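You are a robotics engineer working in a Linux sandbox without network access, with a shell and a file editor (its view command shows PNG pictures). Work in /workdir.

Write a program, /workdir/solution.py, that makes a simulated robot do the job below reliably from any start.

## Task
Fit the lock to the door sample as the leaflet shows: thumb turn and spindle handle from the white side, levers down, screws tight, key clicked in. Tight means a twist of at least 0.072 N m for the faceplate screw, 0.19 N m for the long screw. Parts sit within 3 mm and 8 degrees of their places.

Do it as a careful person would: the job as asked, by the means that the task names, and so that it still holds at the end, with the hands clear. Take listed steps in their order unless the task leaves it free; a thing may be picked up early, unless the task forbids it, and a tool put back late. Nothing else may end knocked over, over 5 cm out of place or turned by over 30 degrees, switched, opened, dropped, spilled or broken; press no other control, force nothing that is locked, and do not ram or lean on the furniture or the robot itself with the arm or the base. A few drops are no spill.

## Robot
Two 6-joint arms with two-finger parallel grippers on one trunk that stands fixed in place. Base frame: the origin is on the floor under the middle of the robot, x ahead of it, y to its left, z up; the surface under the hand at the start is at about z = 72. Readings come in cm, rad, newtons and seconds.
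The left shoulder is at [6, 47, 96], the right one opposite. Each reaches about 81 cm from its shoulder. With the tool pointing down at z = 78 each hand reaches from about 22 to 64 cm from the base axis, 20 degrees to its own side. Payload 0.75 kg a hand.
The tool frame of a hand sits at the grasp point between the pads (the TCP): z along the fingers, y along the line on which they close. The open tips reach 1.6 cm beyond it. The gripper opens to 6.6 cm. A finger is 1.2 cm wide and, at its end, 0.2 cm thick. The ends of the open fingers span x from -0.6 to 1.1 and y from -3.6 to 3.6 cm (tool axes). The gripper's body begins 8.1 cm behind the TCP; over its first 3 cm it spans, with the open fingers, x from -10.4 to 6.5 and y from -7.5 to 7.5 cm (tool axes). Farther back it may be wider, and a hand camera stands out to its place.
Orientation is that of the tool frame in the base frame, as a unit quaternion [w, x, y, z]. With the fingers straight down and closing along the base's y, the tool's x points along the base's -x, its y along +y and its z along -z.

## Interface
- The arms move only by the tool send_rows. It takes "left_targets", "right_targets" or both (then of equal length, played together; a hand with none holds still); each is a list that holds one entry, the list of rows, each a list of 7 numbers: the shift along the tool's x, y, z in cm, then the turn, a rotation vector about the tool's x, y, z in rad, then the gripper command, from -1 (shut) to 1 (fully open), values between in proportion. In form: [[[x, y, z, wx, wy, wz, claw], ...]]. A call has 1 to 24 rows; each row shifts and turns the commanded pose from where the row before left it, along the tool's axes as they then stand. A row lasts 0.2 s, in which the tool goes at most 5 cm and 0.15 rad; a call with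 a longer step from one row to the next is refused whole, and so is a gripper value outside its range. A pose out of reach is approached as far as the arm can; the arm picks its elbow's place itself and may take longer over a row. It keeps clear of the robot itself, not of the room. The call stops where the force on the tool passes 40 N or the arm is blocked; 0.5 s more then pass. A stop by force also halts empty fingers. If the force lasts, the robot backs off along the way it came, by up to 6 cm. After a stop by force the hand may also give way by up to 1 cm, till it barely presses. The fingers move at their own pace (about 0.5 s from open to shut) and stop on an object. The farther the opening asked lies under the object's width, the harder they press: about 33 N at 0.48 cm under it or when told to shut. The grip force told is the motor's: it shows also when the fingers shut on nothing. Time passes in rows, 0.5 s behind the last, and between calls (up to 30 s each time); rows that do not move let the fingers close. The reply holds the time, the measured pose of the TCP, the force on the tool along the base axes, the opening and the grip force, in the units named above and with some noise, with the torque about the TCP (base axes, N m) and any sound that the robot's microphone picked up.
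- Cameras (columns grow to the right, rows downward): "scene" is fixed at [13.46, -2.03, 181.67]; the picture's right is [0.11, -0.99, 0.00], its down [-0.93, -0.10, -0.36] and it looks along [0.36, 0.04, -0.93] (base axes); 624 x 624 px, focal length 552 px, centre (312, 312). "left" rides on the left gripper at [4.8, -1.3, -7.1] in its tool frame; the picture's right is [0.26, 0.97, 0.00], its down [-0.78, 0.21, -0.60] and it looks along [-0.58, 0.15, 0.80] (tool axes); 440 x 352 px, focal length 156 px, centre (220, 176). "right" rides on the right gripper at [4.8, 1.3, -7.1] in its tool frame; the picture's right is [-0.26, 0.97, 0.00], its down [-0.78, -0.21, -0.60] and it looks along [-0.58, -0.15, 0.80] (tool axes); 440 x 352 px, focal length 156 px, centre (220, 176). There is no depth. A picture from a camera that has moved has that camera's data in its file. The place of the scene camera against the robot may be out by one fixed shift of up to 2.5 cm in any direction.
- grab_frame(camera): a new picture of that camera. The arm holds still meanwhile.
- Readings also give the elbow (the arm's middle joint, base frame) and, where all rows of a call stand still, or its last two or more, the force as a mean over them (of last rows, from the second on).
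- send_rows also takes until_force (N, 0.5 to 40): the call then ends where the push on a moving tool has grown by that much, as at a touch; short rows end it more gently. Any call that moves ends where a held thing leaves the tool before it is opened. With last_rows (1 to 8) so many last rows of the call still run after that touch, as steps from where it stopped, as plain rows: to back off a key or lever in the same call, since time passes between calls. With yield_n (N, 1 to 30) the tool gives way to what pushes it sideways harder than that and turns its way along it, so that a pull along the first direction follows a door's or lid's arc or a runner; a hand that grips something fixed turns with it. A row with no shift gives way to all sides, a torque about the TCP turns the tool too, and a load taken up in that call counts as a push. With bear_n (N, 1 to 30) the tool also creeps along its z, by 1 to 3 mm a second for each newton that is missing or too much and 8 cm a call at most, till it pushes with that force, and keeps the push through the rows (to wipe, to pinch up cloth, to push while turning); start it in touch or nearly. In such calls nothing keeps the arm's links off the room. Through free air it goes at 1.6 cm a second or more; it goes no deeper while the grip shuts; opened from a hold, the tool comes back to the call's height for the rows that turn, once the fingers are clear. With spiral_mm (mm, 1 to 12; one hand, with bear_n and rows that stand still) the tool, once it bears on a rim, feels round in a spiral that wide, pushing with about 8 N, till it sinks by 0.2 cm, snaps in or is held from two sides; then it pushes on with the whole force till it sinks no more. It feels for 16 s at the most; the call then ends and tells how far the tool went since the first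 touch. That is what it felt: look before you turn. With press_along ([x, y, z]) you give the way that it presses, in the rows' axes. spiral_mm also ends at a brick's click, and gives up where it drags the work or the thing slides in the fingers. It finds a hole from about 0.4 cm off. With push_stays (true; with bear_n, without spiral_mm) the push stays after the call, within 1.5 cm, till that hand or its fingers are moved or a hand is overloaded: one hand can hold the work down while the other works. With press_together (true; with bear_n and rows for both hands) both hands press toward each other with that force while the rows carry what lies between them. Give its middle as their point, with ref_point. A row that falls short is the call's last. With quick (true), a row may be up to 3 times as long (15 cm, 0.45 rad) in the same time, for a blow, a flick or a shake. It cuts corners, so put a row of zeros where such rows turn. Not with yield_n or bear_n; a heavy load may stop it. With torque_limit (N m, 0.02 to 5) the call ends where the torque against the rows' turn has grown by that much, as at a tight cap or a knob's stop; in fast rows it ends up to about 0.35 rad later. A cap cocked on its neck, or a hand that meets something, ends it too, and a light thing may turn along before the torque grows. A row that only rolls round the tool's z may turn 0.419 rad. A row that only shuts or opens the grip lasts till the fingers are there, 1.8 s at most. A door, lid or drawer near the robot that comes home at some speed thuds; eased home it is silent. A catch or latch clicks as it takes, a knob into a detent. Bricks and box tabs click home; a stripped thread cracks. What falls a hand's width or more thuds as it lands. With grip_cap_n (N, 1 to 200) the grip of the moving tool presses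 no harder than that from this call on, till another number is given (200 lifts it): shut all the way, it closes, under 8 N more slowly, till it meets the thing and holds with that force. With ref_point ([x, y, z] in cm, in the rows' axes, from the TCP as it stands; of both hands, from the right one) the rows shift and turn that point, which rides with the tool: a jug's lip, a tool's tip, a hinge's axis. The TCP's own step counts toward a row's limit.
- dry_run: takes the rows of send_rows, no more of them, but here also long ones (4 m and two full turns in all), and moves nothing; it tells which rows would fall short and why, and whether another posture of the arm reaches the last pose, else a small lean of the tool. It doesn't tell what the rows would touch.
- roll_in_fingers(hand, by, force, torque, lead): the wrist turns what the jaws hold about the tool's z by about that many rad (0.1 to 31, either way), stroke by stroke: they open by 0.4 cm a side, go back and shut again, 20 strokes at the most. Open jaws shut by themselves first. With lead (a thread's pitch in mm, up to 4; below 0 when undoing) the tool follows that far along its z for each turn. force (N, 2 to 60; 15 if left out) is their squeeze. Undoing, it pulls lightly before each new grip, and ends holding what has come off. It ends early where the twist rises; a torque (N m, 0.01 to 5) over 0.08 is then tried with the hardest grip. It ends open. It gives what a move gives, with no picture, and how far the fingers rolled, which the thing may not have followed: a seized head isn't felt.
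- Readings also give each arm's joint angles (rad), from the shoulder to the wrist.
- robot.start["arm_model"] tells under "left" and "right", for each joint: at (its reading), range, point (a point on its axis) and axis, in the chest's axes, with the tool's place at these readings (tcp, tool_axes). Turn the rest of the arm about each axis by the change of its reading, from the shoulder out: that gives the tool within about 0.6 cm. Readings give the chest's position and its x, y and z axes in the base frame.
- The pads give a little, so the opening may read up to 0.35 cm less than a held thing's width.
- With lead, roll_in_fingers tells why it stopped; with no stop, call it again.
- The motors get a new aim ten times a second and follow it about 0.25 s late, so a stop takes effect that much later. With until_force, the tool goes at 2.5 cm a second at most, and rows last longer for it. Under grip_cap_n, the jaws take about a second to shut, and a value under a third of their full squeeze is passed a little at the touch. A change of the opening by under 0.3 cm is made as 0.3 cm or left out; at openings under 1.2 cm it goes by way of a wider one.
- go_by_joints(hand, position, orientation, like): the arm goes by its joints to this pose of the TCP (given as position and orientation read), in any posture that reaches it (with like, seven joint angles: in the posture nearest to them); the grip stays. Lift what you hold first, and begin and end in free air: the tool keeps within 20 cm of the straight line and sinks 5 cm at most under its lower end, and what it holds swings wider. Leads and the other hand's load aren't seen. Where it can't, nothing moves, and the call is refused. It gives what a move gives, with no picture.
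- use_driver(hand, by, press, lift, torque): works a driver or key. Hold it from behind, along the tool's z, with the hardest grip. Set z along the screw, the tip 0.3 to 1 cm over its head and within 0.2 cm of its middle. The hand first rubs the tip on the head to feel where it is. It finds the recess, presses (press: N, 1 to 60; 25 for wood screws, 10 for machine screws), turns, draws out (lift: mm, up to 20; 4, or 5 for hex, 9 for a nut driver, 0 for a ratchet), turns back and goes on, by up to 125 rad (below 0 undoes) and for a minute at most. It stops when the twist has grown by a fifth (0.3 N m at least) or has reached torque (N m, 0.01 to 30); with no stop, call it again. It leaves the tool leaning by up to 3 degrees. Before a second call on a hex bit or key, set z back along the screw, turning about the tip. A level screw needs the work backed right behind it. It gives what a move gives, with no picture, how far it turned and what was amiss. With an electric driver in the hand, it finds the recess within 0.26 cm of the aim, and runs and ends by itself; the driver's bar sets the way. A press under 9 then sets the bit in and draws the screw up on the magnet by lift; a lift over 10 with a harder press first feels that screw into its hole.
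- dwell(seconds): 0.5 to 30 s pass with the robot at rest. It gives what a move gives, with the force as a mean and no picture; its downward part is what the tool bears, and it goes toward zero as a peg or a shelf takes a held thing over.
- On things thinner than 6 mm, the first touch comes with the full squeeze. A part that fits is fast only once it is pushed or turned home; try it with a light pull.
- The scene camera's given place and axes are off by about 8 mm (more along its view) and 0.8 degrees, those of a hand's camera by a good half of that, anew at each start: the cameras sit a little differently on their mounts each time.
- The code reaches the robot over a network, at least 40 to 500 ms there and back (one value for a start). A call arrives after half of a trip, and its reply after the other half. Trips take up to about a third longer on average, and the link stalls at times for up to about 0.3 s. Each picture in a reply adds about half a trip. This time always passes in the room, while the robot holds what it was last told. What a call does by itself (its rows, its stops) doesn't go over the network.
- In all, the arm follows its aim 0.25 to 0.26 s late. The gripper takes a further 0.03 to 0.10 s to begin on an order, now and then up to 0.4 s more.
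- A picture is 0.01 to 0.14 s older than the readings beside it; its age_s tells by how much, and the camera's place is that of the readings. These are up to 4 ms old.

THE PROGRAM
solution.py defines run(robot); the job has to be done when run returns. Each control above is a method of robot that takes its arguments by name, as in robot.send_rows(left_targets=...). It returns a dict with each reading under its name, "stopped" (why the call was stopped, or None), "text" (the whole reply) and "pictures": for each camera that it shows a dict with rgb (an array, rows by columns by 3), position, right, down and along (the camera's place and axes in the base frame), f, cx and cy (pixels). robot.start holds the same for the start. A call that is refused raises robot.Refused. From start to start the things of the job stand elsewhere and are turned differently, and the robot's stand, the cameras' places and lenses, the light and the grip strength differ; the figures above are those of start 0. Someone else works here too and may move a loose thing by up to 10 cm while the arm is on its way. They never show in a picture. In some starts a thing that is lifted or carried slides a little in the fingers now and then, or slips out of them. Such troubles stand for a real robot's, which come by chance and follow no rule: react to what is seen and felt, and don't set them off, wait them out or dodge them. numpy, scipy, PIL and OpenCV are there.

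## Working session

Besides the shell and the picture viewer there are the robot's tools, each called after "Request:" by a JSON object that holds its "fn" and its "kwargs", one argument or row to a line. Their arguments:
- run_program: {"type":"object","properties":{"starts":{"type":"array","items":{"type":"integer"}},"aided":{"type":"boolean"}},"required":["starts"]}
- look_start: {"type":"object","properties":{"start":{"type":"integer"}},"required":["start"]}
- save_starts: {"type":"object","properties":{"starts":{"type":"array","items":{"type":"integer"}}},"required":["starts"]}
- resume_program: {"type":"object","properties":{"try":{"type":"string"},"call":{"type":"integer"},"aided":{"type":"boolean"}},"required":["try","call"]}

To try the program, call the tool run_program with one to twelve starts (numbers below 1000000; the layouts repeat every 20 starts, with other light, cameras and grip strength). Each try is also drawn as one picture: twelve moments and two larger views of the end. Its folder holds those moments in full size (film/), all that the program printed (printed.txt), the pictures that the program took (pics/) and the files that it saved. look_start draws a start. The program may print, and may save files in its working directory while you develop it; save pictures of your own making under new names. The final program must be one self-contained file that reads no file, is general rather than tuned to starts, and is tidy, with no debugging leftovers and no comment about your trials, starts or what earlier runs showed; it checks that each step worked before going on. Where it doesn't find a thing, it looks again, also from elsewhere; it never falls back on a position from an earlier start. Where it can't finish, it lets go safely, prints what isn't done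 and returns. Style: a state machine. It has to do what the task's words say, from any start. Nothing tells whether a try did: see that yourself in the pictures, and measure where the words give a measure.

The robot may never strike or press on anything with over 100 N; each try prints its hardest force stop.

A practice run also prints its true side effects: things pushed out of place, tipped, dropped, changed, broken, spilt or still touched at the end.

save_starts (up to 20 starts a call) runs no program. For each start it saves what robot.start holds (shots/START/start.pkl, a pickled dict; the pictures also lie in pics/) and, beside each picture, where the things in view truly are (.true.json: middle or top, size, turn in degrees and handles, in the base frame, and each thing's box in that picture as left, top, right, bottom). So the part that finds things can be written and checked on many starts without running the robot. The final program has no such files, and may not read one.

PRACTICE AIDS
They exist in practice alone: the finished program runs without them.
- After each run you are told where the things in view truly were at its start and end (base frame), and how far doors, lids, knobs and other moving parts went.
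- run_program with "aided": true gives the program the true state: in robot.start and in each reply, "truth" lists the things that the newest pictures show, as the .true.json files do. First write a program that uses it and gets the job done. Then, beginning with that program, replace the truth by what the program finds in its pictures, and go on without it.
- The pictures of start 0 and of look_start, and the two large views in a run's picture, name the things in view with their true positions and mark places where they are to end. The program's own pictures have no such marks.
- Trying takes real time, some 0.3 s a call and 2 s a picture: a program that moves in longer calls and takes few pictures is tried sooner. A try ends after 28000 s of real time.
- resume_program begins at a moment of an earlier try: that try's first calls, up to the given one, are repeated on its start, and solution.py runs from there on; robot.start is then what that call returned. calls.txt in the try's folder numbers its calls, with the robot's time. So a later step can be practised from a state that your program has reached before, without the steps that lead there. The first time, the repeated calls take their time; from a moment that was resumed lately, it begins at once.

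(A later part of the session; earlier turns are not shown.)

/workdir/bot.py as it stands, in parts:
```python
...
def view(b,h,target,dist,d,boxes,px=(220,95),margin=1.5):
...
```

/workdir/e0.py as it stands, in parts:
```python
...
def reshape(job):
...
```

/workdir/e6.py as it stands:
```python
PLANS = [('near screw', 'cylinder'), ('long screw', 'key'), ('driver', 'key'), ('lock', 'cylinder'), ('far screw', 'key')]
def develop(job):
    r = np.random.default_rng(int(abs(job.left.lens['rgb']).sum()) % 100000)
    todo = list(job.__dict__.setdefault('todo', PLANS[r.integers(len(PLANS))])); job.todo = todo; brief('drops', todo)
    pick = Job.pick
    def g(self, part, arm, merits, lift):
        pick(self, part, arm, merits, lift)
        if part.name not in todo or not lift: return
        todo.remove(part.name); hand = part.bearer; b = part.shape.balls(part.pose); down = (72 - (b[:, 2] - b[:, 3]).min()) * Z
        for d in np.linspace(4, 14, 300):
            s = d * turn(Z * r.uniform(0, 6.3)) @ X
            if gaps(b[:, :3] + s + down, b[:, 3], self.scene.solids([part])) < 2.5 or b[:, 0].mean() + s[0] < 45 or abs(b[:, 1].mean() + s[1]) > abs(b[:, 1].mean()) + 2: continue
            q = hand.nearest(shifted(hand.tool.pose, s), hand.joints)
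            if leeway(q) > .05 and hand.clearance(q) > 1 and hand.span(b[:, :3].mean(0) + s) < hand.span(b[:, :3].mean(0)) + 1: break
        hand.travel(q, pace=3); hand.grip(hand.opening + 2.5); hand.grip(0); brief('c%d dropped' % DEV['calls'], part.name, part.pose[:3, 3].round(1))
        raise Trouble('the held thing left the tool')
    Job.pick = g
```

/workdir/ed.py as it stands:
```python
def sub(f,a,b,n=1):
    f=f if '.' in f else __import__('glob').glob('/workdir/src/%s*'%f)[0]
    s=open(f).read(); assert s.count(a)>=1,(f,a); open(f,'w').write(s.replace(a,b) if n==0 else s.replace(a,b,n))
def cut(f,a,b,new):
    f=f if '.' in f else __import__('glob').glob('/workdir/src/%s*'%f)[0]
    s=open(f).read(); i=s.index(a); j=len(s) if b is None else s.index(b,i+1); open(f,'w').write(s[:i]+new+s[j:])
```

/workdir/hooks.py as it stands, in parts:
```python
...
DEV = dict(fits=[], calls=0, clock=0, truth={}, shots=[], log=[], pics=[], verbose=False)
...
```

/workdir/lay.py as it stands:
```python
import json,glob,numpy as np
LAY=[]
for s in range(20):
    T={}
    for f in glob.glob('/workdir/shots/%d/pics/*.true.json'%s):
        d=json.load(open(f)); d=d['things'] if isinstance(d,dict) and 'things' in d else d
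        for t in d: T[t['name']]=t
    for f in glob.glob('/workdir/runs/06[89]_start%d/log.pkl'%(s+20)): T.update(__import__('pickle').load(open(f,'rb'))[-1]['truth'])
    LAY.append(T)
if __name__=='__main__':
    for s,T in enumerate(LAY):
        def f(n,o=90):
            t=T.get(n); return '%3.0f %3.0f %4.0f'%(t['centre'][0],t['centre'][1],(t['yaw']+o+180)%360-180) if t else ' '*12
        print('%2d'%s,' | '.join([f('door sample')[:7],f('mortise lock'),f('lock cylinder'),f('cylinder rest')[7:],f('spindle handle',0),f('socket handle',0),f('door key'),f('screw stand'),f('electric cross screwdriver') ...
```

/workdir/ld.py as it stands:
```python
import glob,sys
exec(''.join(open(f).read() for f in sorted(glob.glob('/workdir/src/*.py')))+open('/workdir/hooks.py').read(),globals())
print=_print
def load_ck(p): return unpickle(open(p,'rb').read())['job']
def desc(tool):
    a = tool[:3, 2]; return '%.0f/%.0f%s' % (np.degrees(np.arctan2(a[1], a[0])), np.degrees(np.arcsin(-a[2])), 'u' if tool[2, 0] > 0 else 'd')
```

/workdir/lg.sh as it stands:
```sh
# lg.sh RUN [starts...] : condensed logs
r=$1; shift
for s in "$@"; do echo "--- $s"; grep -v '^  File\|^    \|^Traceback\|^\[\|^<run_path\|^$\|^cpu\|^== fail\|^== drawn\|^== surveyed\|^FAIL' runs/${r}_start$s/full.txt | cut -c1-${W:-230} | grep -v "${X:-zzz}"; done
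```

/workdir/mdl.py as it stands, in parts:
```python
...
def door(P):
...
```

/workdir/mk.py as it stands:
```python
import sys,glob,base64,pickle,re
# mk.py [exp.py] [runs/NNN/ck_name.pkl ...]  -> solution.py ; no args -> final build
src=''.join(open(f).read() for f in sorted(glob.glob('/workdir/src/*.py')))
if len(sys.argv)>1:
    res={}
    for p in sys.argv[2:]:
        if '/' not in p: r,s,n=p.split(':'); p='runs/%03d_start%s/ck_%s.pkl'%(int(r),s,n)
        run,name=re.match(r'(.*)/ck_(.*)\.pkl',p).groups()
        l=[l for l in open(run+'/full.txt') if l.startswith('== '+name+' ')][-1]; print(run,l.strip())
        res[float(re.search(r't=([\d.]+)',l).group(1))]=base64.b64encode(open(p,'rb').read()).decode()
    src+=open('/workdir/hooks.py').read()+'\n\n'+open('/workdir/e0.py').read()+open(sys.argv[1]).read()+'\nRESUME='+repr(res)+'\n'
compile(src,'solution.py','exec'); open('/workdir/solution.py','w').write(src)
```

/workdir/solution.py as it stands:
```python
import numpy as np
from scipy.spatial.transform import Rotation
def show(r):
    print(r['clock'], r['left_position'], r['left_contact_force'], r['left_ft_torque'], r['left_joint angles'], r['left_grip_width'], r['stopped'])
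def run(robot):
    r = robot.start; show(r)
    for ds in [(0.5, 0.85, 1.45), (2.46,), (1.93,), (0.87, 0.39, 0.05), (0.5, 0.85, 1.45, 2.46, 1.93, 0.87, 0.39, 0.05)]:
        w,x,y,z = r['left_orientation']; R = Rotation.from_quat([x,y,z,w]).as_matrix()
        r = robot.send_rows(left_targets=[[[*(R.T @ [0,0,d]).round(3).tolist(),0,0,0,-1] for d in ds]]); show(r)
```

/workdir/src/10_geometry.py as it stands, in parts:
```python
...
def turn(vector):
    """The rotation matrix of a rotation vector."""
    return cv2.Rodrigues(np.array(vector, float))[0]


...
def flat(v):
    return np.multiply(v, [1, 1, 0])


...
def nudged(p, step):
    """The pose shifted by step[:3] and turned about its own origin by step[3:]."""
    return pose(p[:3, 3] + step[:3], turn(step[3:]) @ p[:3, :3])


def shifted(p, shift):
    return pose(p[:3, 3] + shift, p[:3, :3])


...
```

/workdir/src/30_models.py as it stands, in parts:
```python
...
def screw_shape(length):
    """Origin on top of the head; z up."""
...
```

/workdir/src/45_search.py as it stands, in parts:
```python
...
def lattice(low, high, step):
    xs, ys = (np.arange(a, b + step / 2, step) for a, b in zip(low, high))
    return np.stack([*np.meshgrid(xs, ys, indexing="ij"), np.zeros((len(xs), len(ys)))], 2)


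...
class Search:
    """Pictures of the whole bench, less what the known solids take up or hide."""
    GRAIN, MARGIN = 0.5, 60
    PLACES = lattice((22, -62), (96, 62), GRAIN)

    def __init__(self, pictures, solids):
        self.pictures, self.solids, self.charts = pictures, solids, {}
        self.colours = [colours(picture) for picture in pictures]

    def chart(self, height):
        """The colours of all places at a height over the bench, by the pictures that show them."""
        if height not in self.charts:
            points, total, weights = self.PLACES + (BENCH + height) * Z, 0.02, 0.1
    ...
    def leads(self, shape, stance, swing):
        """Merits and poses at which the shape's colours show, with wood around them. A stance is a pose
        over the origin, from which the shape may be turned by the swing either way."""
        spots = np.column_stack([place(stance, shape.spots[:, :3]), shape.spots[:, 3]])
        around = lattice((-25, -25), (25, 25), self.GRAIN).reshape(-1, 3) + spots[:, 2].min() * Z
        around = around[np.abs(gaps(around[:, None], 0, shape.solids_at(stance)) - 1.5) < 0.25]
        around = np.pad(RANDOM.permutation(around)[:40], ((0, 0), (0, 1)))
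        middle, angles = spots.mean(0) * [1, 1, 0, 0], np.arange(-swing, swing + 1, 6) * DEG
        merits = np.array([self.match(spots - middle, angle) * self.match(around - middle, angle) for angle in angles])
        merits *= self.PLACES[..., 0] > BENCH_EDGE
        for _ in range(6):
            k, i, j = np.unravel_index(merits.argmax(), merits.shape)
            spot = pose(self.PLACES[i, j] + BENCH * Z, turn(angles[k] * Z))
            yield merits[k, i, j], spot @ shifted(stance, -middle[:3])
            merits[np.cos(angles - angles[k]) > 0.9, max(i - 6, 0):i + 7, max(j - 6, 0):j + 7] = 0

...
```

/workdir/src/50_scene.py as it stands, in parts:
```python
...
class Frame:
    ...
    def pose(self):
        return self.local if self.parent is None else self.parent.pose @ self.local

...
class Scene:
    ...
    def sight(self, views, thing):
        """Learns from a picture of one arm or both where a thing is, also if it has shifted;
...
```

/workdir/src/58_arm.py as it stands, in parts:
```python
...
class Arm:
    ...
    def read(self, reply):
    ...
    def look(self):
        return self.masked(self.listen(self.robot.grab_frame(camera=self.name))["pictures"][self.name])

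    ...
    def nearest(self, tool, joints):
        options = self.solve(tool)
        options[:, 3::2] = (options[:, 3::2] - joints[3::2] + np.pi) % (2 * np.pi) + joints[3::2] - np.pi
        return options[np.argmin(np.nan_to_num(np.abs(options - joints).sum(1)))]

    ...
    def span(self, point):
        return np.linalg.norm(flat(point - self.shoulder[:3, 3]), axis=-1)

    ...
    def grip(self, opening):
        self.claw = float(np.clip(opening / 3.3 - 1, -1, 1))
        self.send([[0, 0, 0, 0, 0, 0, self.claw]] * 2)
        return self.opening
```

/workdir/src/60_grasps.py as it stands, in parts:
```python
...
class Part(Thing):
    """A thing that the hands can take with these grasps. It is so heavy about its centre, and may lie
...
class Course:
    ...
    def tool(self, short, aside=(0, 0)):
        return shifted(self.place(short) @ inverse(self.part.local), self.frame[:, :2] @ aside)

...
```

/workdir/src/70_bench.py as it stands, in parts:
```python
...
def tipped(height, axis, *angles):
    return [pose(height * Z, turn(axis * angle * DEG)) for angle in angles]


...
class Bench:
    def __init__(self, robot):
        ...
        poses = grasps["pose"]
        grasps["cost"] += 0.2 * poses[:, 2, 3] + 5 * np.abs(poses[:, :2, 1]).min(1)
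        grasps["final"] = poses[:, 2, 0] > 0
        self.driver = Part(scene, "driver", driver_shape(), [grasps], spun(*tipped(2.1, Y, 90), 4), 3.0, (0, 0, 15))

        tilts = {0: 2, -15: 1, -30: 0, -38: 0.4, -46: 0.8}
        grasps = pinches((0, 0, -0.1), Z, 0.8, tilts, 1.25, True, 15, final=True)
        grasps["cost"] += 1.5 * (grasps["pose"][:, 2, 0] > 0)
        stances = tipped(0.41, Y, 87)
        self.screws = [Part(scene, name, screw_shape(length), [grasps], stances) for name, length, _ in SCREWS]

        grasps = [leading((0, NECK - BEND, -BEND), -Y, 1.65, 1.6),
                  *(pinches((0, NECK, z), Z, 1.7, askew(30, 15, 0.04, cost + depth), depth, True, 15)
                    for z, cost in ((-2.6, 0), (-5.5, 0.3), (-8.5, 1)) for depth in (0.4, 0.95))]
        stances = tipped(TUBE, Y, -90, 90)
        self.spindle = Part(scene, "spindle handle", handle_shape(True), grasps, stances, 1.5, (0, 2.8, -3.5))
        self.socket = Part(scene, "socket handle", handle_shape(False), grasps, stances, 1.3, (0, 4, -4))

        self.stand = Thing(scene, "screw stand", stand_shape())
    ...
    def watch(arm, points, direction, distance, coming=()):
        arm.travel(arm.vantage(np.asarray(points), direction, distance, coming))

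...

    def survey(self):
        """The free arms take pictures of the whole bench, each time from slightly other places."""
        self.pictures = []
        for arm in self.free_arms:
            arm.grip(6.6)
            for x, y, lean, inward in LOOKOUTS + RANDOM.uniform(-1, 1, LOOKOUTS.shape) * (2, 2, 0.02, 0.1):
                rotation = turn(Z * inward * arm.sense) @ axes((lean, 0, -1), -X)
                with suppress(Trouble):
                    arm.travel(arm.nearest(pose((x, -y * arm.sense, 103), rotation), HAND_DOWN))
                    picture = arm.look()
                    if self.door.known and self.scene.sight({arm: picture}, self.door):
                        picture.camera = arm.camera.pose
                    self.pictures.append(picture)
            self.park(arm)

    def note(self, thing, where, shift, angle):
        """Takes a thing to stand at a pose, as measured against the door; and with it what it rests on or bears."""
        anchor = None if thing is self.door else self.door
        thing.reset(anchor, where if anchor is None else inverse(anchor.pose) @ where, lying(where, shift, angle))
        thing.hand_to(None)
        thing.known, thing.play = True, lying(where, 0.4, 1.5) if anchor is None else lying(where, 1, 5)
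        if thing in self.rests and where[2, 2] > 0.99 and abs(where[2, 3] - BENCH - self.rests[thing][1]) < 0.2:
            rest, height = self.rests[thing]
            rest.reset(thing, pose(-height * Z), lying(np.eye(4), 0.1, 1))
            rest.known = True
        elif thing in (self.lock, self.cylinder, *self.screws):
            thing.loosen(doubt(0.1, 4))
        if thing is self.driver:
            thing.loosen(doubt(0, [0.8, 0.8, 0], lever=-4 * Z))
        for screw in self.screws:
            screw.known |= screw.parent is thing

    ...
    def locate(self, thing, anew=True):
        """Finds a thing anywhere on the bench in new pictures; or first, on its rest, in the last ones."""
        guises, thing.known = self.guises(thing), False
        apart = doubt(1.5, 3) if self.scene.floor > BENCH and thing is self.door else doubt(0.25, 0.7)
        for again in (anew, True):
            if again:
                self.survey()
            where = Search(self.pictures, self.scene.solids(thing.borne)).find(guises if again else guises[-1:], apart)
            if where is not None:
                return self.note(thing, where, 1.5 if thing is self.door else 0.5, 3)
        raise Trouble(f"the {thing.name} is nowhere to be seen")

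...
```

```bash
cd /workdir && python3 - <<'E'
from ed import *
sub('70','''        stances = tipped(0.41, Y, 87)
        self.screws = [Part(scene, name, screw_shape(length), [grasps], stances) for name, length, _ in SCREWS]
''','''        self.screws = [Part(scene, name, screw_shape(length), [grasps], tipped(0.41, Y, 87) + [pose(length * Z)])
                       for name, length, _ in SCREWS]
''')
sub('70','''    def note(self, thing, where, shift, angle):''','''    def comb(self, point):
        """The nearer free arm takes close pictures of the bench all round a point."""
        arm, self.pictures = min(self.free_arms, key=lambda arm: arm.span(point)), []
        patch = lattice((-5, -5), (5, 5), 5).reshape(-1, 3) + flat(point) + BENCH * Z
        arm.grip(6.6)
        for angle in np.arange(0, 360, 72) + RANDOM.uniform(0, 72):
            aside = turn(Z * angle * DEG) @ X
            with suppress(Trouble):
                self.watch(arm, patch + 3 * aside, -0.4 * aside - Z, 15)
                self.pictures.append(self.picture(arm))

    def note(self, thing, where, shift, angle):''')
sub('70','''                    picture = arm.look()
                    if self.door.known and self.scene.sight({arm: picture}, self.door):
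                        picture.camera = arm.camera.pose
                    self.pictures.append(picture)
''','''                    self.pictures.append(self.picture(arm))
''')
sub('70','''    def survey(self):''','''    def picture(self, arm):
        """A picture whose camera's place is set right by the door sample, if that shows in it."""
        picture = arm.look()
        if self.door.known and self.scene.sight({arm: picture}, self.door):
            picture.camera = arm.camera.pose
        return picture

    def survey(self):''')
sub('70','''        """Finds a thing anywhere on the bench in new pictures; or first, on its rest, in the last ones."""
''','''        """Finds a thing anywhere on the bench in new pictures; or first, on its rest, in the last ones.
        A screw shows only from near by, and is looked for around where it was last."""
''')
sub('70','''            if again:
                self.survey()
''','''            if thing in self.screws:
                self.comb(thing.pose[:3, 3])
            elif again:
                self.survey()
''')
sub('45','''        merits *= self.PLACES[..., 0] > BENCH_EDGE
''','''        nearest = np.min([np.linalg.norm(self.PLACES + BENCH * Z - view.eye, axis=2) for view in self.pictures], 0)
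        merits *= (self.PLACES[..., 0] > BENCH_EDGE) & (nearest < self.RANGE * np.ptp(shape.spots[:, :3], axis=0).max())
''')
sub('45','''    GRAIN, MARGIN = 0.5, 60
''','''    GRAIN, MARGIN = 0.5, 60
    RANGE = 15      # a shape can be told from so many times its size away
''')
E
cat > t_z.py <<'E'
exec(open('ld.py').read())
job=load_ck('runs/109_start150/ck_END.pkl')
for f in job.scene.frames:
    if isinstance(f,Thing) and len(f.shape.spots): print(f.name, np.ptp(f.shape.spots[:,:3],axis=0).max())
E
python3 t_z.py; python3 mk.py && python3 t_u.py; awk 'length>120{print FILENAME": "FNR}' src/*; cat t_v.py; (time python3 t_v.py old/sv_*.pkl) 2>&1 | tail -42 | cut -c1-150
```

```text
door sample 26.0
lock 22.0
cylinder 7.1
key 3.7
driver 11.3
near screw 1.9000000000000001
far screw 1.9000000000000001
long screw 5.3
spindle handle 11.75
socket handle 10.25
screw stand 12.0
leaflet 40.0
def run
arg own_effect self
arg stir self
arg bear self
from ld import *
import ld; Scene.sight=ld._sight; Scene.fit=ld._fit
from lay import LAY
NAMES = {'leaflet':'leaflet', 'driver': 'electric cross screwdriver','lock': 'mortise lock',  'cylinder': 'lock cylinder', 'key': 'door key',  'spindle': 'spindle handle', 'socket': 'socket handle','stand': 'screw stand'}
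def pic(e):
    p=Picture(dict(rgb=cv2.imdecode(e['rgb'],1),f=e['f'],cx=220,cy=176),e['camera']); p.free=np.unpackbits(e['free'])[:352*440].reshape(352,440)>0; return p
def extract(run):
    P=pickle.load(open('runs/%s/fits.pkl'%run,'rb')); D=[e for e in P if e['name']=='door sample']
    job=load_ck('runs/%s/ck_FIND_THINGS.pkl'%run)
    n={'092_start124':7,'094_start140':8}.get(run,1)
    for k in range(n): pickle.dump(dict(door=job.door.pose,pics=D[2+10*k:12+10*k]),open('old/sv_%s_%d.pkl'%(run,k),'wb'))
def setup(f):
    S=pickle.load(open(f,'rb')); n=int(f.split('start')[1].split('_')[0])%20
    class R: start=pickle.load(open('shots/0/start.pkl','rb'))
    Scene.sight=lambda *a:None; job=Job(R); Scene.sight=ld._sight
    DEV['truth']=T=dict(LAY[n]); T.setdefault('cylinder rest',dict(yaw=T['lock cylinder']['yaw']+67))
    T.setdefault('leaflet',{13:dict(centre=[86.2,27.4,0],yaw=-94),15:dict(centre=[81.3,24.8,0],yaw=-88),17:dict(centre=[75.4,36,0],yaw=-93),18:dict(centre=[82.8,29.8,0],yaw=-80)}.get(n))
    T.setdefault('electric cross screwdriver',dict(centre=[69.9,-32.9,0],yaw=-70))
    T.setdefault('screw stand',dict(centre=[48.8,-32.5,0],yaw=-70))
    job.note(job.door,S['pics'][-1]['guess'],.3,1); job.pictures=[]
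    for e in S['pics']:
        p=pic(e)
        if e['support']>.58: p.camera=e['guess']@inverse(e['pose'])@p.camera
        job.pictures.append(p)
    return job
def err(w,name):
    d=difference(w,true_pose(NAMES[name])); return np.linalg.norm(d[:3]),np.degrees(np.linalg.norm(d[3:]))
if __name__=='__main__':
  if sys.argv[1]=='x':
    for r in sys.argv[2:]: extract(r.split('/')[1])
    sys.exit()
  for f in sys.argv[1:]:
    job=setup(f); out=[f[7:-4].replace('_start',':')]; t0=time.time()
    for name in os.environ.get('N',' '.join(NAMES)).split():
        th=getattr(job,name); S=Search(job.pictures,job.scene.solids(th.borne)); F=[]; L={}; c=S.confirm; l=S.leads
        def leads(*a):
            for m,w in l(*a): L[w.tobytes()]=m; yield m,w
        def conf(shape,where,*a): fit=c(shape,where,*a); F.append((L[where.tobytes()],fit)); return fit
        S.confirm=conf; S.leads=leads
        G=job.guises(th); w=S.find(G if os.environ.get('ALL') else G[-1:],doubt(.25,.7))
        good=lambda w:err(w,name)[0]<2.5+2*(name=='leaflet') and err(w,name)[1]<20
        g=max([(m*f.support**2,m,f.support) for m,f in F if good(f.poses[0])],default=(0,0,0)); b=max([(m*f.support**2,m,f.support) for m,f in F if not good(f.poses[0])],default=(0,0,0))
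        out.append('|%s %.0f,%.0f/%.0f,%.0f %s'%(name[:3],*(100*np.r_[g[1:],b[1:]]),'NONE' if w is None else '' if good(w) else 'BAD %.1f %.0f'%err(w,name)))
        if os.environ.get('V'): print(name,[(round(m,2),round(f.support,2),round(f.extent),f.poses[0][:2,3].round().tolist()) for m,f in F])
        job.note(th,w if w is not None and good(w) else true_pose(NAMES[name]),.5,3)
    print(*out,'%.0fs'%(time.time()-t0),flush=True)
092:124_0 |lea 51,88/0,0  |dri 72,82/64,50  |loc 29,79/24,56  |cyl 85,65/0,0  |key 85,86/0,0  |spi 77,66/61,51  |soc 98,50/69,37  |sta 63,80/52,52  15
092:124_1 |lea 51,88/0,0  |dri 78,77/62,49  |loc 32,78/31,47  |cyl 89,68/0,0  |key 86,86/0,0  |spi 81,64/61,50  |soc 99,46/69,34  |sta 72,80/60,33  16
092:124_2 |lea 51,94/0,0  |dri 77,78/59,72  |loc 29,72/21,68  |cyl 93,65/0,0  |key 87,86/0,0  |spi 81,66/51,48  |soc 99,48/66,35  |sta 72,80/0,0  18s
092:124_3 |lea 52,90/0,0  |dri 74,79/64,47  |loc 33,76/27,65  |cyl 88,67/0,0  |key 84,85/0,0  |spi 81,65/61,46  |soc 98,51/68,37  |sta 71,80/0,0  15s
092:124_4 |lea 48,90/0,0  |dri 76,78/63,48  |loc 27,80/31,49  |cyl 83,65/51,35  |key 85,84/0,0  |spi 79,65/63,44  |soc 99,50/67,36  |sta 72,79/0,0  14
092:124_5 |lea 58,92/0,0  |dri 78,81/75,42  |loc 22,70/26,54  |cyl 86,66/0,0  |key 86,85/0,0  |spi 78,65/62,42  |soc 98,50/67,38  |sta 58,76/53,53  19
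092:124_6 |lea 51,94/0,0  |dri 77,77/65,45  |loc 27,72/18,64  |cyl 90,65/0,0  |key 86,86/0,0  |spi 81,66/62,49  |soc 98,50/64,38  |sta 62,77/51,40  18
092:125_0 |lea 51,93/0,0  |dri 71,63/43,39  |loc 83,79/0,0  |cyl 104,78/0,0  |key 84,78/0,0  |spi 79,71/56,52  |soc 100,53/69,37  |sta 66,68/54,41  15
092:131_0 |lea 51,89/52,35  |dri 76,80/71,45  |loc 60,79/0,0  |cyl 97,69/0,0  |key 85,85/0,0  |spi 69,65/58,44  |soc 99,51/65,42  |sta 74,84/0,0  12s
092:133_0 |lea 54,95/0,0  |dri 74,82/69,55  |loc 61,81/51,69  |cyl 99,70/0,0  |key 88,87/0,0  |spi 74,64/57,44  |soc 99,47/74,40  |sta 80,83/0,0  13s
092:134_0 |lea 51,85/0,0  |dri 64,77/56,47  |loc 53,68/39,57  |cyl 84,54/0,0  |key 94,83/0,0  |spi 66,58/61,41  |soc 94,54/68,40  |sta 84,83/0,0  16s
092:135_0 |lea 52,82/47,59  |dri 71,81/63,49  |loc 41,73/40,62  |cyl 81,59/0,0  |key 92,71/0,0  |spi 63,54/53,41  |soc 99,49/76,42  |sta 87,84/0,0  16
092:137_0 |lea 54,87/52,75  |dri 77,83/73,57  |loc 63,88/0,0  |cyl 99,73/0,0  |key 91,87/0,0  |spi 72,63/52,47  |soc 99,55/71,40  |sta 70,90/0,0  13s
093:121_0 |lea 51,88/0,0  |dri 64,80/55,51  |loc 60,67/45,58  |cyl 84,70/0,0  |key 94,80/0,0  |spi 77,62/60,42  |soc 95,58/75,42  |sta 69,86/0,0  15s
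093:123_0 |lea 55,92/0,0  |dri 63,67/59,47  |loc 73,83/0,0  |cyl 100,57/0,0  |key 99,71/0,0  |spi 79,67/59,50  |soc 99,50/77,40  |sta 74,68/55,41  16s
093:127_0 |lea 53,94/53,19  |dri 71,70/63,40  |loc 55,78/44,69  |cyl 101,68/0,0  |key 95,73/0,0  |spi 80,58/68,42  |soc 101,54/72,37  |sta 86,79/0,0  
093:128_0 |lea 54,90/0,0  |dri 69,71/58,67  |loc 55,73/37,60  |cyl 98,61/54,34  |key 96,76/0,0  |spi 70,61/64,51  |soc 101,51/69,39  |sta 60,79/54,38 
093:129_0 |lea 51,92/53,33  |dri 74,85/69,49  |loc 64,82/0,0  |cyl 102,65/0,0  |key 93,87/0,0  |spi 79,59/59,41  |soc 100,54/71,39  |sta 87,88/0,0  13
093:130_0 |lea 53,92/53,38  |dri 72,83/64,43  |loc 40,85/39,74  |cyl 94,61/55,34  |key 93,84/0,0  |spi 84,67/58,46  |soc 97,69/72,47  |sta 79,84/0,0  
093:138_0 |lea 52,89/51,36  |dri 67,66/63,37  |loc 50,73/38,63  |cyl 101,67/0,0  |key 94,73/0,0  |spi 72,62/60,42  |soc 99,45/70,40  |sta 74,72/51,34 
094:140_0 |lea 49,92/0,0  |dri 64,78/63,69  |loc 69,83/0,0  |cyl 99,71/0,0  |key 76,81/0,0  |spi 76,70/64,45  |soc 88,53/65,36  |sta 78,69/55,41  16s
094:140_1 |lea 55,91/0,0  |dri 69,79/57,59  |loc 60,82/0,0  |cyl 101,67/0,0  |key 81,80/0,0  |spi 78,68/63,44  |soc 91,52/72,37  |sta 79,76/60,48  14s
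094:140_2 |lea 53,93/0,0  |dri 63,80/68,46  |loc 68,81/0,0  |cyl 102,68/58,37  |key 81,80/0,0  |spi 81,69/64,41  |soc 89,59/72,34  |sta 76,76/0,0  14s
094:140_3 |lea 49,93/0,0  |dri 66,78/64,45  |loc 74,78/0,0  |cyl 99,73/0,0  |key 74,75/53,33  |spi 81,67/62,43  |soc 89,52/68,36  |sta 76,58/55,39  17
094:140_4 |lea 50,93/0,0  |dri 62,79/72,53  |loc 69,79/0,0  |cyl 100,68/0,0  |key 76,80/0,0  |spi 80,67/57,44  |soc 88,55/66,35  |sta 77,70/55,39  16s
094:140_5 |lea 49,92/0,0  |dri 67,81/61,48  |loc 63,80/0,0  |cyl 100,70/0,0  |key 77,83/0,0  |spi 80,68/64,43  |soc 89,47/66,36  |sta 78,74/54,46  14s
094:140_6 |lea 47,93/49,27  |dri 65,80/57,78  |loc 69,80/0,0  |cyl 100,68/0,0  |key 84,82/0,0  |spi 81,70/62,43  |soc 89,54/70,35  |sta 78,68/56,48  1
094:140_7 |lea 47,94/49,36  |dri 80,74/59,62  |loc 64,79/0,0  |cyl 102,67/59,36  |key 80,80/0,0  |spi 81,69/64,44  |soc 88,52/65,36  |sta 67,66/58,37 
094:142_0 |lea 49,90/0,0  |dri 63,82/65,54  |loc 72,78/0,0  |cyl 80,55/0,0  |key 92,76/0,0  |spi 73,56/67,44  |soc 98,53/74,37  |sta 85,81/0,0  14s
094:144_0 |lea 54,84/0,0  |dri 78,81/74,43  |loc 43,65/24,55  |cyl 98,60/0,0  |key 93,85/0,0  |spi 82,57/55,43  |soc 100,50/72,38  |sta 83,87/0,0  17s
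094:146_0 |lea 51,82/45,51  |dri 63,85/59,49  |loc 34,67/32,57  |cyl 100,50/63,24  |key 97,87/0,0  |spi 67,57/67,46  |soc 97,68/69,48  |sta 72,88/0,0 
094:151_0 |lea 53,82/51,22  |dri 73,80/59,78  |loc 53,68/45,57  |cyl 103,64/0,0  |key 86,84/0,0  |spi 68,59/60,41  |soc 98,50/66,44  |sta 81,87/0,0  1
094:152_0 |lea 49,94/49,22  |dri 67,68/67,45  |loc 54,79/0,0  |cyl 101,72/0,0  |key 98,71/0,0  |spi 74,63/55,45  |soc 99,48/73,36  |sta 82,78/0,0  15s
094:157_0 |lea 56,88/0,0  |dri 77,79/63,48  |loc 61,85/0,0  |cyl 97,72/0,0  |key 80,85/0,0  |spi 71,63/58,44  |soc 98,54/68,44  |sta 71,85/0,0  12s

real	8m48.118s
user	16m28.821s
sys	0m10.521s
```

```bash
cd /workdir && python3 - <<'E'
from ed import *
sub('e6.py',"q = hand.nearest(shifted(hand.tool.pose, s), hand.joints)","q = hand.nearest(nudged(hand.tool.pose, np.r_[s + TILT * ('screw' in part.name) * 5 * Z, TILT * ('screw' in part.name) * r.normal(size=3) * .3]), hand.joints)")
sub('e6.py',"def develop(job):\n","TILT = 1\ndef develop(job):\n    DEV['stop'] = 'DRIVE_FAR'\n")
E
python3 mk.py e6.py 109:143:SET_FAR 109:149:SET_NEAR 109:150:LOCK 109:145:SET_FAR 109:153:SET_NEAR
```

```text
runs/109_start143 == SET_FAR  call 176  t=320.9  cpu 28
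runs/109_start149 == SET_NEAR  call 135  t=282.8  cpu 31
runs/109_start150 == LOCK  call 99  t=199.5  cpu 23
runs/109_start145 == SET_FAR  call 211  t=406.6  cpu 34
runs/109_start153 == SET_NEAR  call 148  t=329.4  cpu 27
```

Request:
{"fn": "resume_program", "kwargs": {
  "try": "109_start143",
  "call": 176
}}

```text
start 143: the program ran to its end; ended at 403 s after 40 calls; force stops 0; side effects: none; picture: runs/116_start143/film.png
truly, at the start (base frame, cm): mortise lock middle [48.0, 19.2, 77.5], turned -95.0 degrees; lock cylinder middle [62.9, 37.3, 74.5], turned -163.0 degrees; spindle handle middle [48.1, 39.8, 72.9], turned 34.0 degrees; socket handle middle [43.3, -14.2, 72.9], turned -6.0 degrees; door key middle [59.9, -18.6, 74.4], turned -107.0 degrees; faceplate screw middle [44.6, -30.6, 76.8], turned -93.0 degrees; faceplate screw middle [44.4, -34.6, 76.8], turned -93.0 degrees; long screw middle [44.3, -38.6, 75.4], turned -93.0 degrees; door sample middle [57.0, 0.0, 81.2], turned -90.0 degrees; screw stand middle [44.4, -34.6, 74.2], turned -93.0 degrees; key rest middle [59.9, -18.7, 73.0], turned -107.0 degrees; lock holder middle [48.0, 19.2, 74.0], turned -95.0 degrees; electric cross screwdriver middle [58.6, -39.6, 87.9], turned -96.0 degrees; way bar (green end pushed in: it drives in; red: o middle [58.2, -39.5, 82.8], slid to 0.5 (shut -0.5, open 0.5); tool block middle [58.7, -39.6, 75.5], turned -96.0 degrees
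truly, at the end (base frame, cm): mortise lock middle [46.1, 0.0, 87.7], turned -90.0 degrees; lock cylinder middle [62.9, 37.3, 74.5], turned -163.0 degrees; spindle handle middle [48.1, 39.8, 72.9], turned 34.0 degrees; socket handle middle [43.3, -14.2, 72.9], turned -6.0 degrees; door key middle [59.9, -18.6, 74.4], turned -107.0 degrees; faceplate screw middle [36.0, 0.0, 90.2], turned -91.0 degrees; faceplate screw middle [56.2, 0.0, 90.2], turned -112.0 degrees; long screw middle [44.3, -38.5, 75.4], turned -93.0 degrees; door sample middle [46.1, 0.0, 81.2], turned -90.0 degrees; key rest middle [59.9, -18.7, 73.0], turned -107.0 degrees; lock holder middle [48.0, 19.1, 74.0], turned -95.0 degrees; electric cross screwdriver middle [58.6, -39.6, 87.9], turned -96.0 degrees; way bar (green end pushed in: it drives in; red: o middle [58.2, -39.5, 82.8], slid to 0.5 (shut -0.5, open 0.5); screw stand middle [44.5, -34.5, 74.2], turned -93.0 degrees; cylinder rest middle [63.2, 36.3, 73.0], turned -96.0 degrees; tool block middle [58.7, -39.6, 75.5], turned -96.0 degrees
truly, parts that move: way bar (green end pushed in: it drives in; red: o slides from -5 (shut) to 5 (open) mm: 5 at the start, 5 to 5 on the way, 5 at the end; electric cross screwdriver shaft turns from 0 (shut) to 360 (open) degrees: -0 at the start, -0 to -0 on the way, -0 at the end
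drops ['far screw', 'key']
c187 Could not set the far faceplate screw: something is in the right arm's way
```

Request:
{"fn": "resume_program", "kwargs": {
  "try": "109_start149",
  "call": 135
}}

```text
start 149: the program ran to its end; ended at 637 s after 162 calls; force stops 0; side effects: none; picture: runs/117_start149/film.png
truly, at the start (base frame, cm): mortise lock middle [53.4, 19.5, 77.5], turned -100.0 degrees; lock cylinder middle [57.4, 38.4, 74.5], turned -123.0 degrees; spindle handle middle [40.6, 34.6, 72.9], turned -32.0 degrees; socket handle middle [44.9, -19.2, 72.9], turned 33.0 degrees; door key middle [59.3, -14.9, 74.4], turned -119.0 degrees; faceplate screw middle [48.2, -33.7, 76.8], turned -104.0 degrees; faceplate screw middle [47.3, -37.6, 76.8], turned -104.0 degrees; long screw middle [46.3, -41.5, 75.4], turned -104.0 degrees; door sample middle [52.0, 0.0, 81.2], turned -90.0 degrees; lock holder middle [53.4, 19.5, 74.0], turned -100.0 degrees; key rest middle [59.2, -15.0, 73.0], turned -119.0 degrees; screw stand middle [47.3, -37.6, 74.2], turned -104.0 degrees; electric cross screwdriver middle [65.7, -34.1, 87.9], turned -88.0 degrees; way bar (green end pushed in: it drives in; red: o middle [65.2, -34.1, 82.8], slid to 0.5 (shut -0.5, open 0.5)
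truly, at the end (base frame, cm): mortise lock middle [41.7, 0.1, 87.7], turned -90.0 degrees; lock cylinder middle [57.4, 38.4, 74.5], turned -123.0 degrees; spindle handle middle [40.6, 34.6, 72.9], turned -32.0 degrees; socket handle middle [50.7, -24.2, 73.0], turned 32.0 degrees; door key middle [59.3, -14.9, 74.4], turned -119.0 degrees; faceplate screw middle [31.6, 0.1, 90.2], turned -13.0 degrees; faceplate screw middle [51.8, 0.1, 90.2], turned -90.0 degrees; long screw middle [46.3, -41.5, 75.4], turned -104.0 degrees; door sample middle [41.7, 0.1, 81.2], turned -90.0 degrees; lock holder middle [53.4, 19.5, 74.0], turned -100.0 degrees; key rest middle [59.2, -15.0, 73.0], turned -119.0 degrees; electric cross screwdriver middle [65.7, -34.1, 87.9], turned -88.0 degrees; way bar (green end pushed in: it drives in; red: o middle [65.2, -34.1, 82.8], slid to 0.5 (shut -0.5, open 0.5); tool block middle [65.8, -34.1, 75.5], turned -88.0 degrees; cylinder rest middle [58.3, 37.8, 73.0], turned -56.0 degrees; screw stand middle [47.3, -37.6, 74.2], turned -104.0 degrees
truly, parts that move: way bar (green end pushed in: it drives in; red: o slides from -5 (shut) to 5 (open) mm: 5 at the start, 5 to 5 on the way, 5 at the end; electric cross screwdriver shaft turns from 0 (shut) to 360 (open) degrees: -0 at the start, -0 to -0 on the way, -0 at the end
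drops ['near screw', 'cylinder']
c154 dropped near screw [ 46.3 -28.2  85.5]
c154 Could not set the near faceplate screw: the held thing left the tool
c193 Could not set the near faceplate screw: the fingers missed the near screw
```

Request:
{"fn": "resume_program", "kwargs": {
  "try": "109_start150",
  "call": 99
}}

```text
start 150: the program ran to its end; ended at 595 s after 205 calls; force stops 0; side effects: none; picture: runs/118_start150/film.png
truly, at the start (base frame, cm): mortise lock middle [62.8, 24.8, 77.5], turned -68.0 degrees; lock cylinder middle [61.4, 44.5, 74.5], turned -145.0 degrees; spindle handle middle [48.2, 42.7, 72.9], turned 23.0 degrees; socket handle middle [39.9, -11.5, 72.9], turned 16.0 degrees; door key middle [53.3, -18.4, 74.4], turned -99.0 degrees; faceplate screw middle [41.5, -28.9, 76.8], turned -51.0 degrees; faceplate screw middle [44.0, -32.1, 76.8], turned -51.0 degrees; long screw middle [46.5, -35.2, 75.4], turned -51.0 degrees; electric cross screwdriver middle [56.2, -29.6, 87.9], turned -74.0 degrees; way bar (green end pushed in: it drives in; red: o middle [55.8, -29.8, 82.8], slid to 0.5 (shut -0.5, open 0.5); key rest middle [53.2, -18.6, 73.0], turned -99.0 degrees; screw stand middle [44.0, -32.1, 74.2], turned -51.0 degrees; door sample middle [57.0, 5.0, 81.2], turned -90.0 degrees; tool block middle [56.3, -29.6, 75.5], turned -74.0 degrees
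truly, at the end (base frame, cm): mortise lock middle [49.7, 4.8, 87.7], turned -90.0 degrees; lock cylinder middle [61.4, 44.5, 74.5], turned -145.0 degrees; spindle handle middle [48.2, 42.7, 72.9], turned 23.0 degrees; socket handle middle [39.9, -11.5, 72.9], turned 16.0 degrees; door key middle [53.3, -18.4, 74.4], turned -99.0 degrees; faceplate screw middle [39.5, 4.8, 90.2], turned 11.0 degrees; faceplate screw middle [59.7, 4.8, 90.2], turned 50.0 degrees; long screw middle [46.6, -35.2, 75.4], turned -52.0 degrees; door sample middle [49.6, 4.8, 81.2], turned -90.0 degrees; lock holder middle [62.9, 24.7, 74.0], turned -68.0 degrees; key rest middle [53.2, -18.6, 73.0], turned -99.0 degrees; electric cross screwdriver middle [56.2, -29.6, 87.9], turned -74.0 degrees; way bar (green end pushed in: it drives in; red: o middle [55.8, -29.8, 82.8], slid to 0.5 (shut -0.5, open 0.5); leaflet middle [85.6, 33.4, 85.3], turned -89.0 degrees; tool block middle [56.3, -29.6, 75.5], turned -74.0 degrees; cylinder rest middle [62.0, 43.6, 73.0], turned -78.0 degrees
truly, parts that move: way bar (green end pushed in: it drives in; red: o slides from -5 (shut) to 5 (open) mm: 5 at the start, 5 to 5 on the way, 5 at the end; electric cross screwdriver shaft turns from 0 (shut) to 360 (open) degrees: -0 at the start, -0 to -0 on the way, -0 at the end
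drops ['lock', 'cylinder']
c116 dropped lock [65.7 18.7 86.9]
c116 Could not put the lock into its mortise: the held thing left the tool
```

```bash
cd /workdir; ls runs | tail -5; X="heard: click" W=170 bash lg.sh 117 149 | tail -32; X="heard: click" W=170 bash lg.sh 118 150 | head -16
```

```text
114_start150
115_start150
116_start143
117_start149
118_start150
--- 149
drops ['near screw', 'cylinder']
 took r near screw w0.78 -14/30d q[ 0.6  0.6  2.3  1.  -0.9 -0.3]
  [153] heard: thud
c154 dropped near screw [ 46.3 -28.2  85.5]
 TROUBLE c154 the held thing left the tool < fetch set_screw
Could not set the near faceplate screw: the held thing left the tool
  fit7 c171 r door sample 0.00/0 [0.00 0.00 0.00 | 0.0 0.0 0.0] chi 0.0 UNSEEN
  fit8 c173 r door sample 0.00/0 [0.00 0.00 0.00 | 0.0 0.0 0.0] chi 0.0 UNSEEN
 noted near screw [ 56.5 -22.4  72.4] 35
  fit14 c187 r near screw 0.75/48 [-0.20 0.71 -0.02 | 0.2 -0.2 2.0] chi 0.8 SHIFT(0.53)
 TROUBLE c193 the fingers missed the near screw < clasp take pick fetch set_screw
Could not set the near faceplate screw: the fingers missed the near screw
  fit17 c208 r near screw 0.34/67 [0.39 -0.61 0.11 | -0.5 0.3 -0.3] chi 4.6 UNSEEN
  fit18 c210 r near screw 0.45/67 [-0.41 0.52 -0.09 | 0.2 0.2 -0.9] chi 4.4 UNSEEN
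  fit20 c217 r door sample 0.00/0 [0.00 0.00 0.00 | 0.0 0.0 0.0] chi 0.0 UNSEEN
  fit21 c219 r door sample 0.00/0 [0.00 0.00 0.00 | 0.0 0.0 0.0] chi 0.0 UNSEEN
 noted near screw [ 38.9 -28.1  72.4] 1
 took r near screw w0.81 -177/64u q[0.4 0.8 1.5 0.2 1.2 0.3]
 enter [-0.11 -0.1  -0.4 ] [-0.13 -0.11  0.21] 79/33d
 enter [-0.02 -0.03 -0.31] [-0.07  0.02  0.38] 79/35d
 haul left -0.07
== SET_FAR  call 267  t=576.1  cpu 20
 took r far screw w0.78 76/30d q[-0.2  0.7  2.  -1.8 -1.1  0.5]
 enter [-0.04 -0.01 -0.26] [-0.06 -0.02  0.47] 89/30d
 haul left -0.16
--- 150
drops ['lock', 'cylinder']
 took l lock w3.56 -68/35u q[0.1 0.9 1.4 1.3 0.8 1.2]
c116 dropped lock [65.7 18.7 86.9]
 TROUBLE c116 the held thing left the tool < fetch fit_lock
Could not put the lock into its mortise: the held thing left the tool
 noted lock [64.4 18.6 80.3] 20
  fit16 c156 l lock 0.79/306 [0.10 -0.17 -0.64 | 0.2 0.2 -0.1] chi 5.7
 took l lock w3.56 -70/35u q[0.2 1.  1.2 1.2 0.8 1.4]
  fit22 c180 lr lock 0.78/543 [-0.05 0.01 -0.49 | 0.1 -0.3 0.2] chi 3.3 SHIFT(0.64)
  fit26 c183 lr lock 0.72/544 [0.00 -0.02 -0.32 | 0.3 0.4 -0.2] chi 2.9 SHIFT(0.63)
 enter [ 0.01  0.02 -0.36] [ 0.03  0.25 -0.25] -90/34u
 enter [-0.07  0.04  0.03] [-0.03  0.09  0.26] -90/34u
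 enter [-0.05 -0.03 -0.29] [ 0.1   0.07 -0.15] -90/33u
 stirred 0.25 -> [-0.01 -0.14 -6.95]
 enter [ 0.07 -0.05 -0.44] [0.07 0.02 0.35] -91/33u
```

```bash
cd /workdir && python3 - <<'E'
from ed import *
sub('e6.py',"TILT = 1\ndef develop(job):\n","def develop(job):\n    TILT = job.robot.start['clock'] > 325\n")
E
python3 mk.py e6.py 109:143:SET_FAR 109:145:SET_FAR 109:153:SET_NEAR
```

```text
runs/109_start143 == SET_FAR  call 176  t=320.9  cpu 28
runs/109_start145 == SET_FAR  call 211  t=406.6  cpu 34
runs/109_start153 == SET_NEAR  call 148  t=329.4  cpu 27
```

Request:
{"fn": "resume_program", "kwargs": {
  "try": "109_start143",
  "call": 176
}}

```text
start 143: the program ran to its end; ended at 398 s after 41 calls; force stops 0; side effects: none; picture: runs/119_start143/film.png
truly, at the start (base frame, cm): mortise lock middle [48.0, 19.2, 77.5], turned -95.0 degrees; lock cylinder middle [62.9, 37.3, 74.5], turned -163.0 degrees; spindle handle middle [48.1, 39.8, 72.9], turned 34.0 degrees; socket handle middle [43.3, -14.2, 72.9], turned -6.0 degrees; door key middle [59.9, -18.6, 74.4], turned -107.0 degrees; faceplate screw middle [44.6, -30.6, 76.8], turned -93.0 degrees; faceplate screw middle [44.4, -34.6, 76.8], turned -93.0 degrees; long screw middle [44.3, -38.6, 75.4], turned -93.0 degrees; door sample middle [57.0, 0.0, 81.2], turned -90.0 degrees; screw stand middle [44.4, -34.6, 74.2], turned -93.0 degrees; key rest middle [59.9, -18.7, 73.0], turned -107.0 degrees; lock holder middle [48.0, 19.2, 74.0], turned -95.0 degrees; electric cross screwdriver middle [58.6, -39.6, 87.9], turned -96.0 degrees; way bar (green end pushed in: it drives in; red: o middle [58.2, -39.5, 82.8], slid to 0.5 (shut -0.5, open 0.5); tool block middle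 [58.7, -39.6, 75.5], turned -96.0 degrees
truly, at the end (base frame, cm): mortise lock middle [46.2, 0.0, 87.7], turned -90.0 degrees; spindle handle middle [48.1, 39.8, 72.9], turned 34.0 degrees; socket handle middle [43.3, -14.2, 72.9], turned -6.0 degrees; door key middle [59.9, -18.6, 74.4], turned -107.0 degrees; faceplate screw middle [36.0, 0.0, 90.2], turned -91.0 degrees; faceplate screw middle [56.2, 0.0, 90.2], turned -100.0 degrees; long screw middle [44.3, -38.5, 75.4], turned -93.0 degrees; door sample middle [46.1, 0.0, 81.2], turned -90.0 degrees; key rest middle [59.9, -18.7, 73.0], turned -107.0 degrees; lock holder middle [48.0, 19.1, 74.0], turned -95.0 degrees; electric cross screwdriver middle [58.6, -39.6, 87.9], turned -96.0 degrees; way bar (green end pushed in: it drives in; red: o middle [58.2, -39.5, 82.8], slid to 0.5 (shut -0.5, open 0.5); screw stand middle [44.5, -34.5, 74.2], turned -93.0 degrees; tool block middle [58.7, -39.6, 75.5], turned -96.0 degrees; leaflet middle [81.3, 33.7, 85.3], turned -89.0 degrees
truly, parts that move: way bar (green end pushed in: it drives in; red: o slides from -5 (shut) to 5 (open) mm: 5 at the start, 5 to 5 on the way, 5 at the end; electric cross screwdriver shaft turns from 0 (shut) to 360 (open) degrees: -0 at the start, -0 to -0 on the way, -0 at the end
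drops ['far screw', 'key']
c189 Could not set the far faceplate screw: something is in the right arm's way
```

Request:
{"fn": "resume_program", "kwargs": {
  "try": "109_start145",
  "call": 211
}}

```text
start 145: the program ran to its end; ended at 1124 s after 309 calls; force stops 0; side effects: none; picture: runs/120_start145/film.png
truly, at the start (base frame, cm): mortise lock middle [54.8, 26.2, 77.5], turned -106.0 degrees; lock cylinder middle [55.3, 42.5, 74.5], turned -175.0 degrees; spindle handle middle [39.7, 40.7, 72.9], turned -7.0 degrees; socket handle middle [52.7, -14.6, 72.9], turned 21.0 degrees; door key middle [67.0, -17.1, 74.4], turned -93.0 degrees; lock holder middle [54.8, 26.2, 74.0], turned -106.0 degrees; cylinder rest middle [55.4, 41.4, 73.0], turned -108.0 degrees; door sample middle [57.0, 5.0, 81.2], turned -90.0 degrees; electric cross screwdriver middle [57.4, -27.1, 87.9], turned -79.0 degrees; way bar (green end pushed in: it drives in; red: o middle [57.0, -27.2, 82.8], slid to 0.5 (shut -0.5, open 0.5); screw stand middle [43.7, -31.9, 74.2], turned -104.0 degrees
truly, at the end (base frame, cm): mortise lock middle [54.9, 4.9, 87.7], turned -91.0 degrees; lock cylinder middle [55.3, 42.5, 74.5], turned -175.0 degrees; spindle handle middle [39.7, 40.7, 72.9], turned -7.0 degrees; socket handle middle [52.7, -14.6, 72.9], turned 21.0 degrees; door key middle [67.0, -17.1, 74.4], turned -93.0 degrees; faceplate screw middle [44.9, 5.0, 90.2], turned 29.0 degrees; electric cross screwdriver middle [57.4, -27.1, 87.9], turned -79.0 degrees; screw stand middle [43.7, -31.9, 74.2], turned -104.0 degrees; way bar (green end pushed in: it drives in; red: o middle [57.0, -27.2, 82.8], slid to 0.5 (shut -0.5, open 0.5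); cylinder rest middle [55.4, 41.4, 73.0], turned -108.0 degrees; tool block middle [57.6, -27.1, 75.5], turned -79.0 degrees; lock holder middle [54.7, 26.1, 74.0], turned -106.0 degrees
truly, parts that move: way bar (green end pushed in: it drives in; red: o slides from -5 (shut) to 5 (open) mm: 5 at the start, 5 to 5 on the way, 5 at the end; electric cross screwdriver shaft turns from 0 (shut) to 360 (open) degrees: -0 at the start, -0 to -0 on the way, -0 at the end
drops ['far screw', 'key']
c227 dropped far screw [ 50.2 -21.5  85.4]
c227 Could not set the far faceplate screw: the held thing left the tool
c270 Could not set the far faceplate screw: the far screw is nowhere to be seen
c309 Could not set the far faceplate screw: the far screw is nowhere to be seen
c355 Could not set the far faceplate screw: the far screw is not where it was
c402 Could not set the far faceplate screw: the far screw is not where it was
c445 Could not set the far faceplate screw: the far screw has moved
c465 Could not set the far faceplate screw: the fingers missed the far screw
c520 Not done: set the far faceplate screw; tighten the far faceplate screw; tighten the near faceplate screw; put the driver back; put
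```

Request:
{"fn": "resume_program", "kwargs": {
  "try": "109_start153",
  "call": 148
}}

```text
start 153: the program ran to its end; ended at 876 s after 232 calls; force stops 0; side effects: none; picture: runs/121_start153/film.png
truly, at the start (base frame, cm): mortise lock middle [55.0, 16.9, 77.5], turned -77.0 degrees; lock cylinder middle [58.9, 38.3, 74.5], turned 167.0 degrees; spindle handle middle [39.2, 31.4, 72.9], turned -8.0 degrees; socket handle middle [52.8, -22.2, 72.9], turned -16.0 degrees; door key middle [70.2, -19.8, 74.4], turned -86.0 degrees; long screw middle [46.1, -41.9, 75.4], turned -104.0 degrees; door sample middle [57.0, -5.0, 81.2], turned -90.0 degrees; lock holder middle [55.0, 16.9, 74.0], turned -77.0 degrees
truly, at the end (base frame, cm): 
truly, parts that move: way bar (green end pushed in: it drives in; red: o slides from -5 (shut) to 5 (open) mm: 5 at the start, 5 to 5 on the way, 5 at the end; electric cross screwdriver shaft turns from 0 (shut) to 360 (open) degrees: -0 at the start, -0 to -0 on the way, -0 at the end
drops ['near screw', 'cylinder']
c164 dropped near screw [ 46.5 -28.9  85.6]
c164 Could not set the near faceplate screw: the held thing left the tool
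c200 Could not set the near faceplate screw: the fingers missed the near screw
c224 Could not set the near faceplate screw: the fingers missed the near screw
c249 Could not set the near faceplate screw: the fingers missed the near screw
c273 Could not set the near faceplate screw: the fingers missed the near screw
c297 Could not set the near faceplate screw: the fingers missed the near screw
c321 Could not set the near faceplate screw: the fingers missed the near screw
c380 Not done: set the near faceplate screw; set the far faceplate screw; tighten the far faceplate screw; tighten the near faceplate s
```

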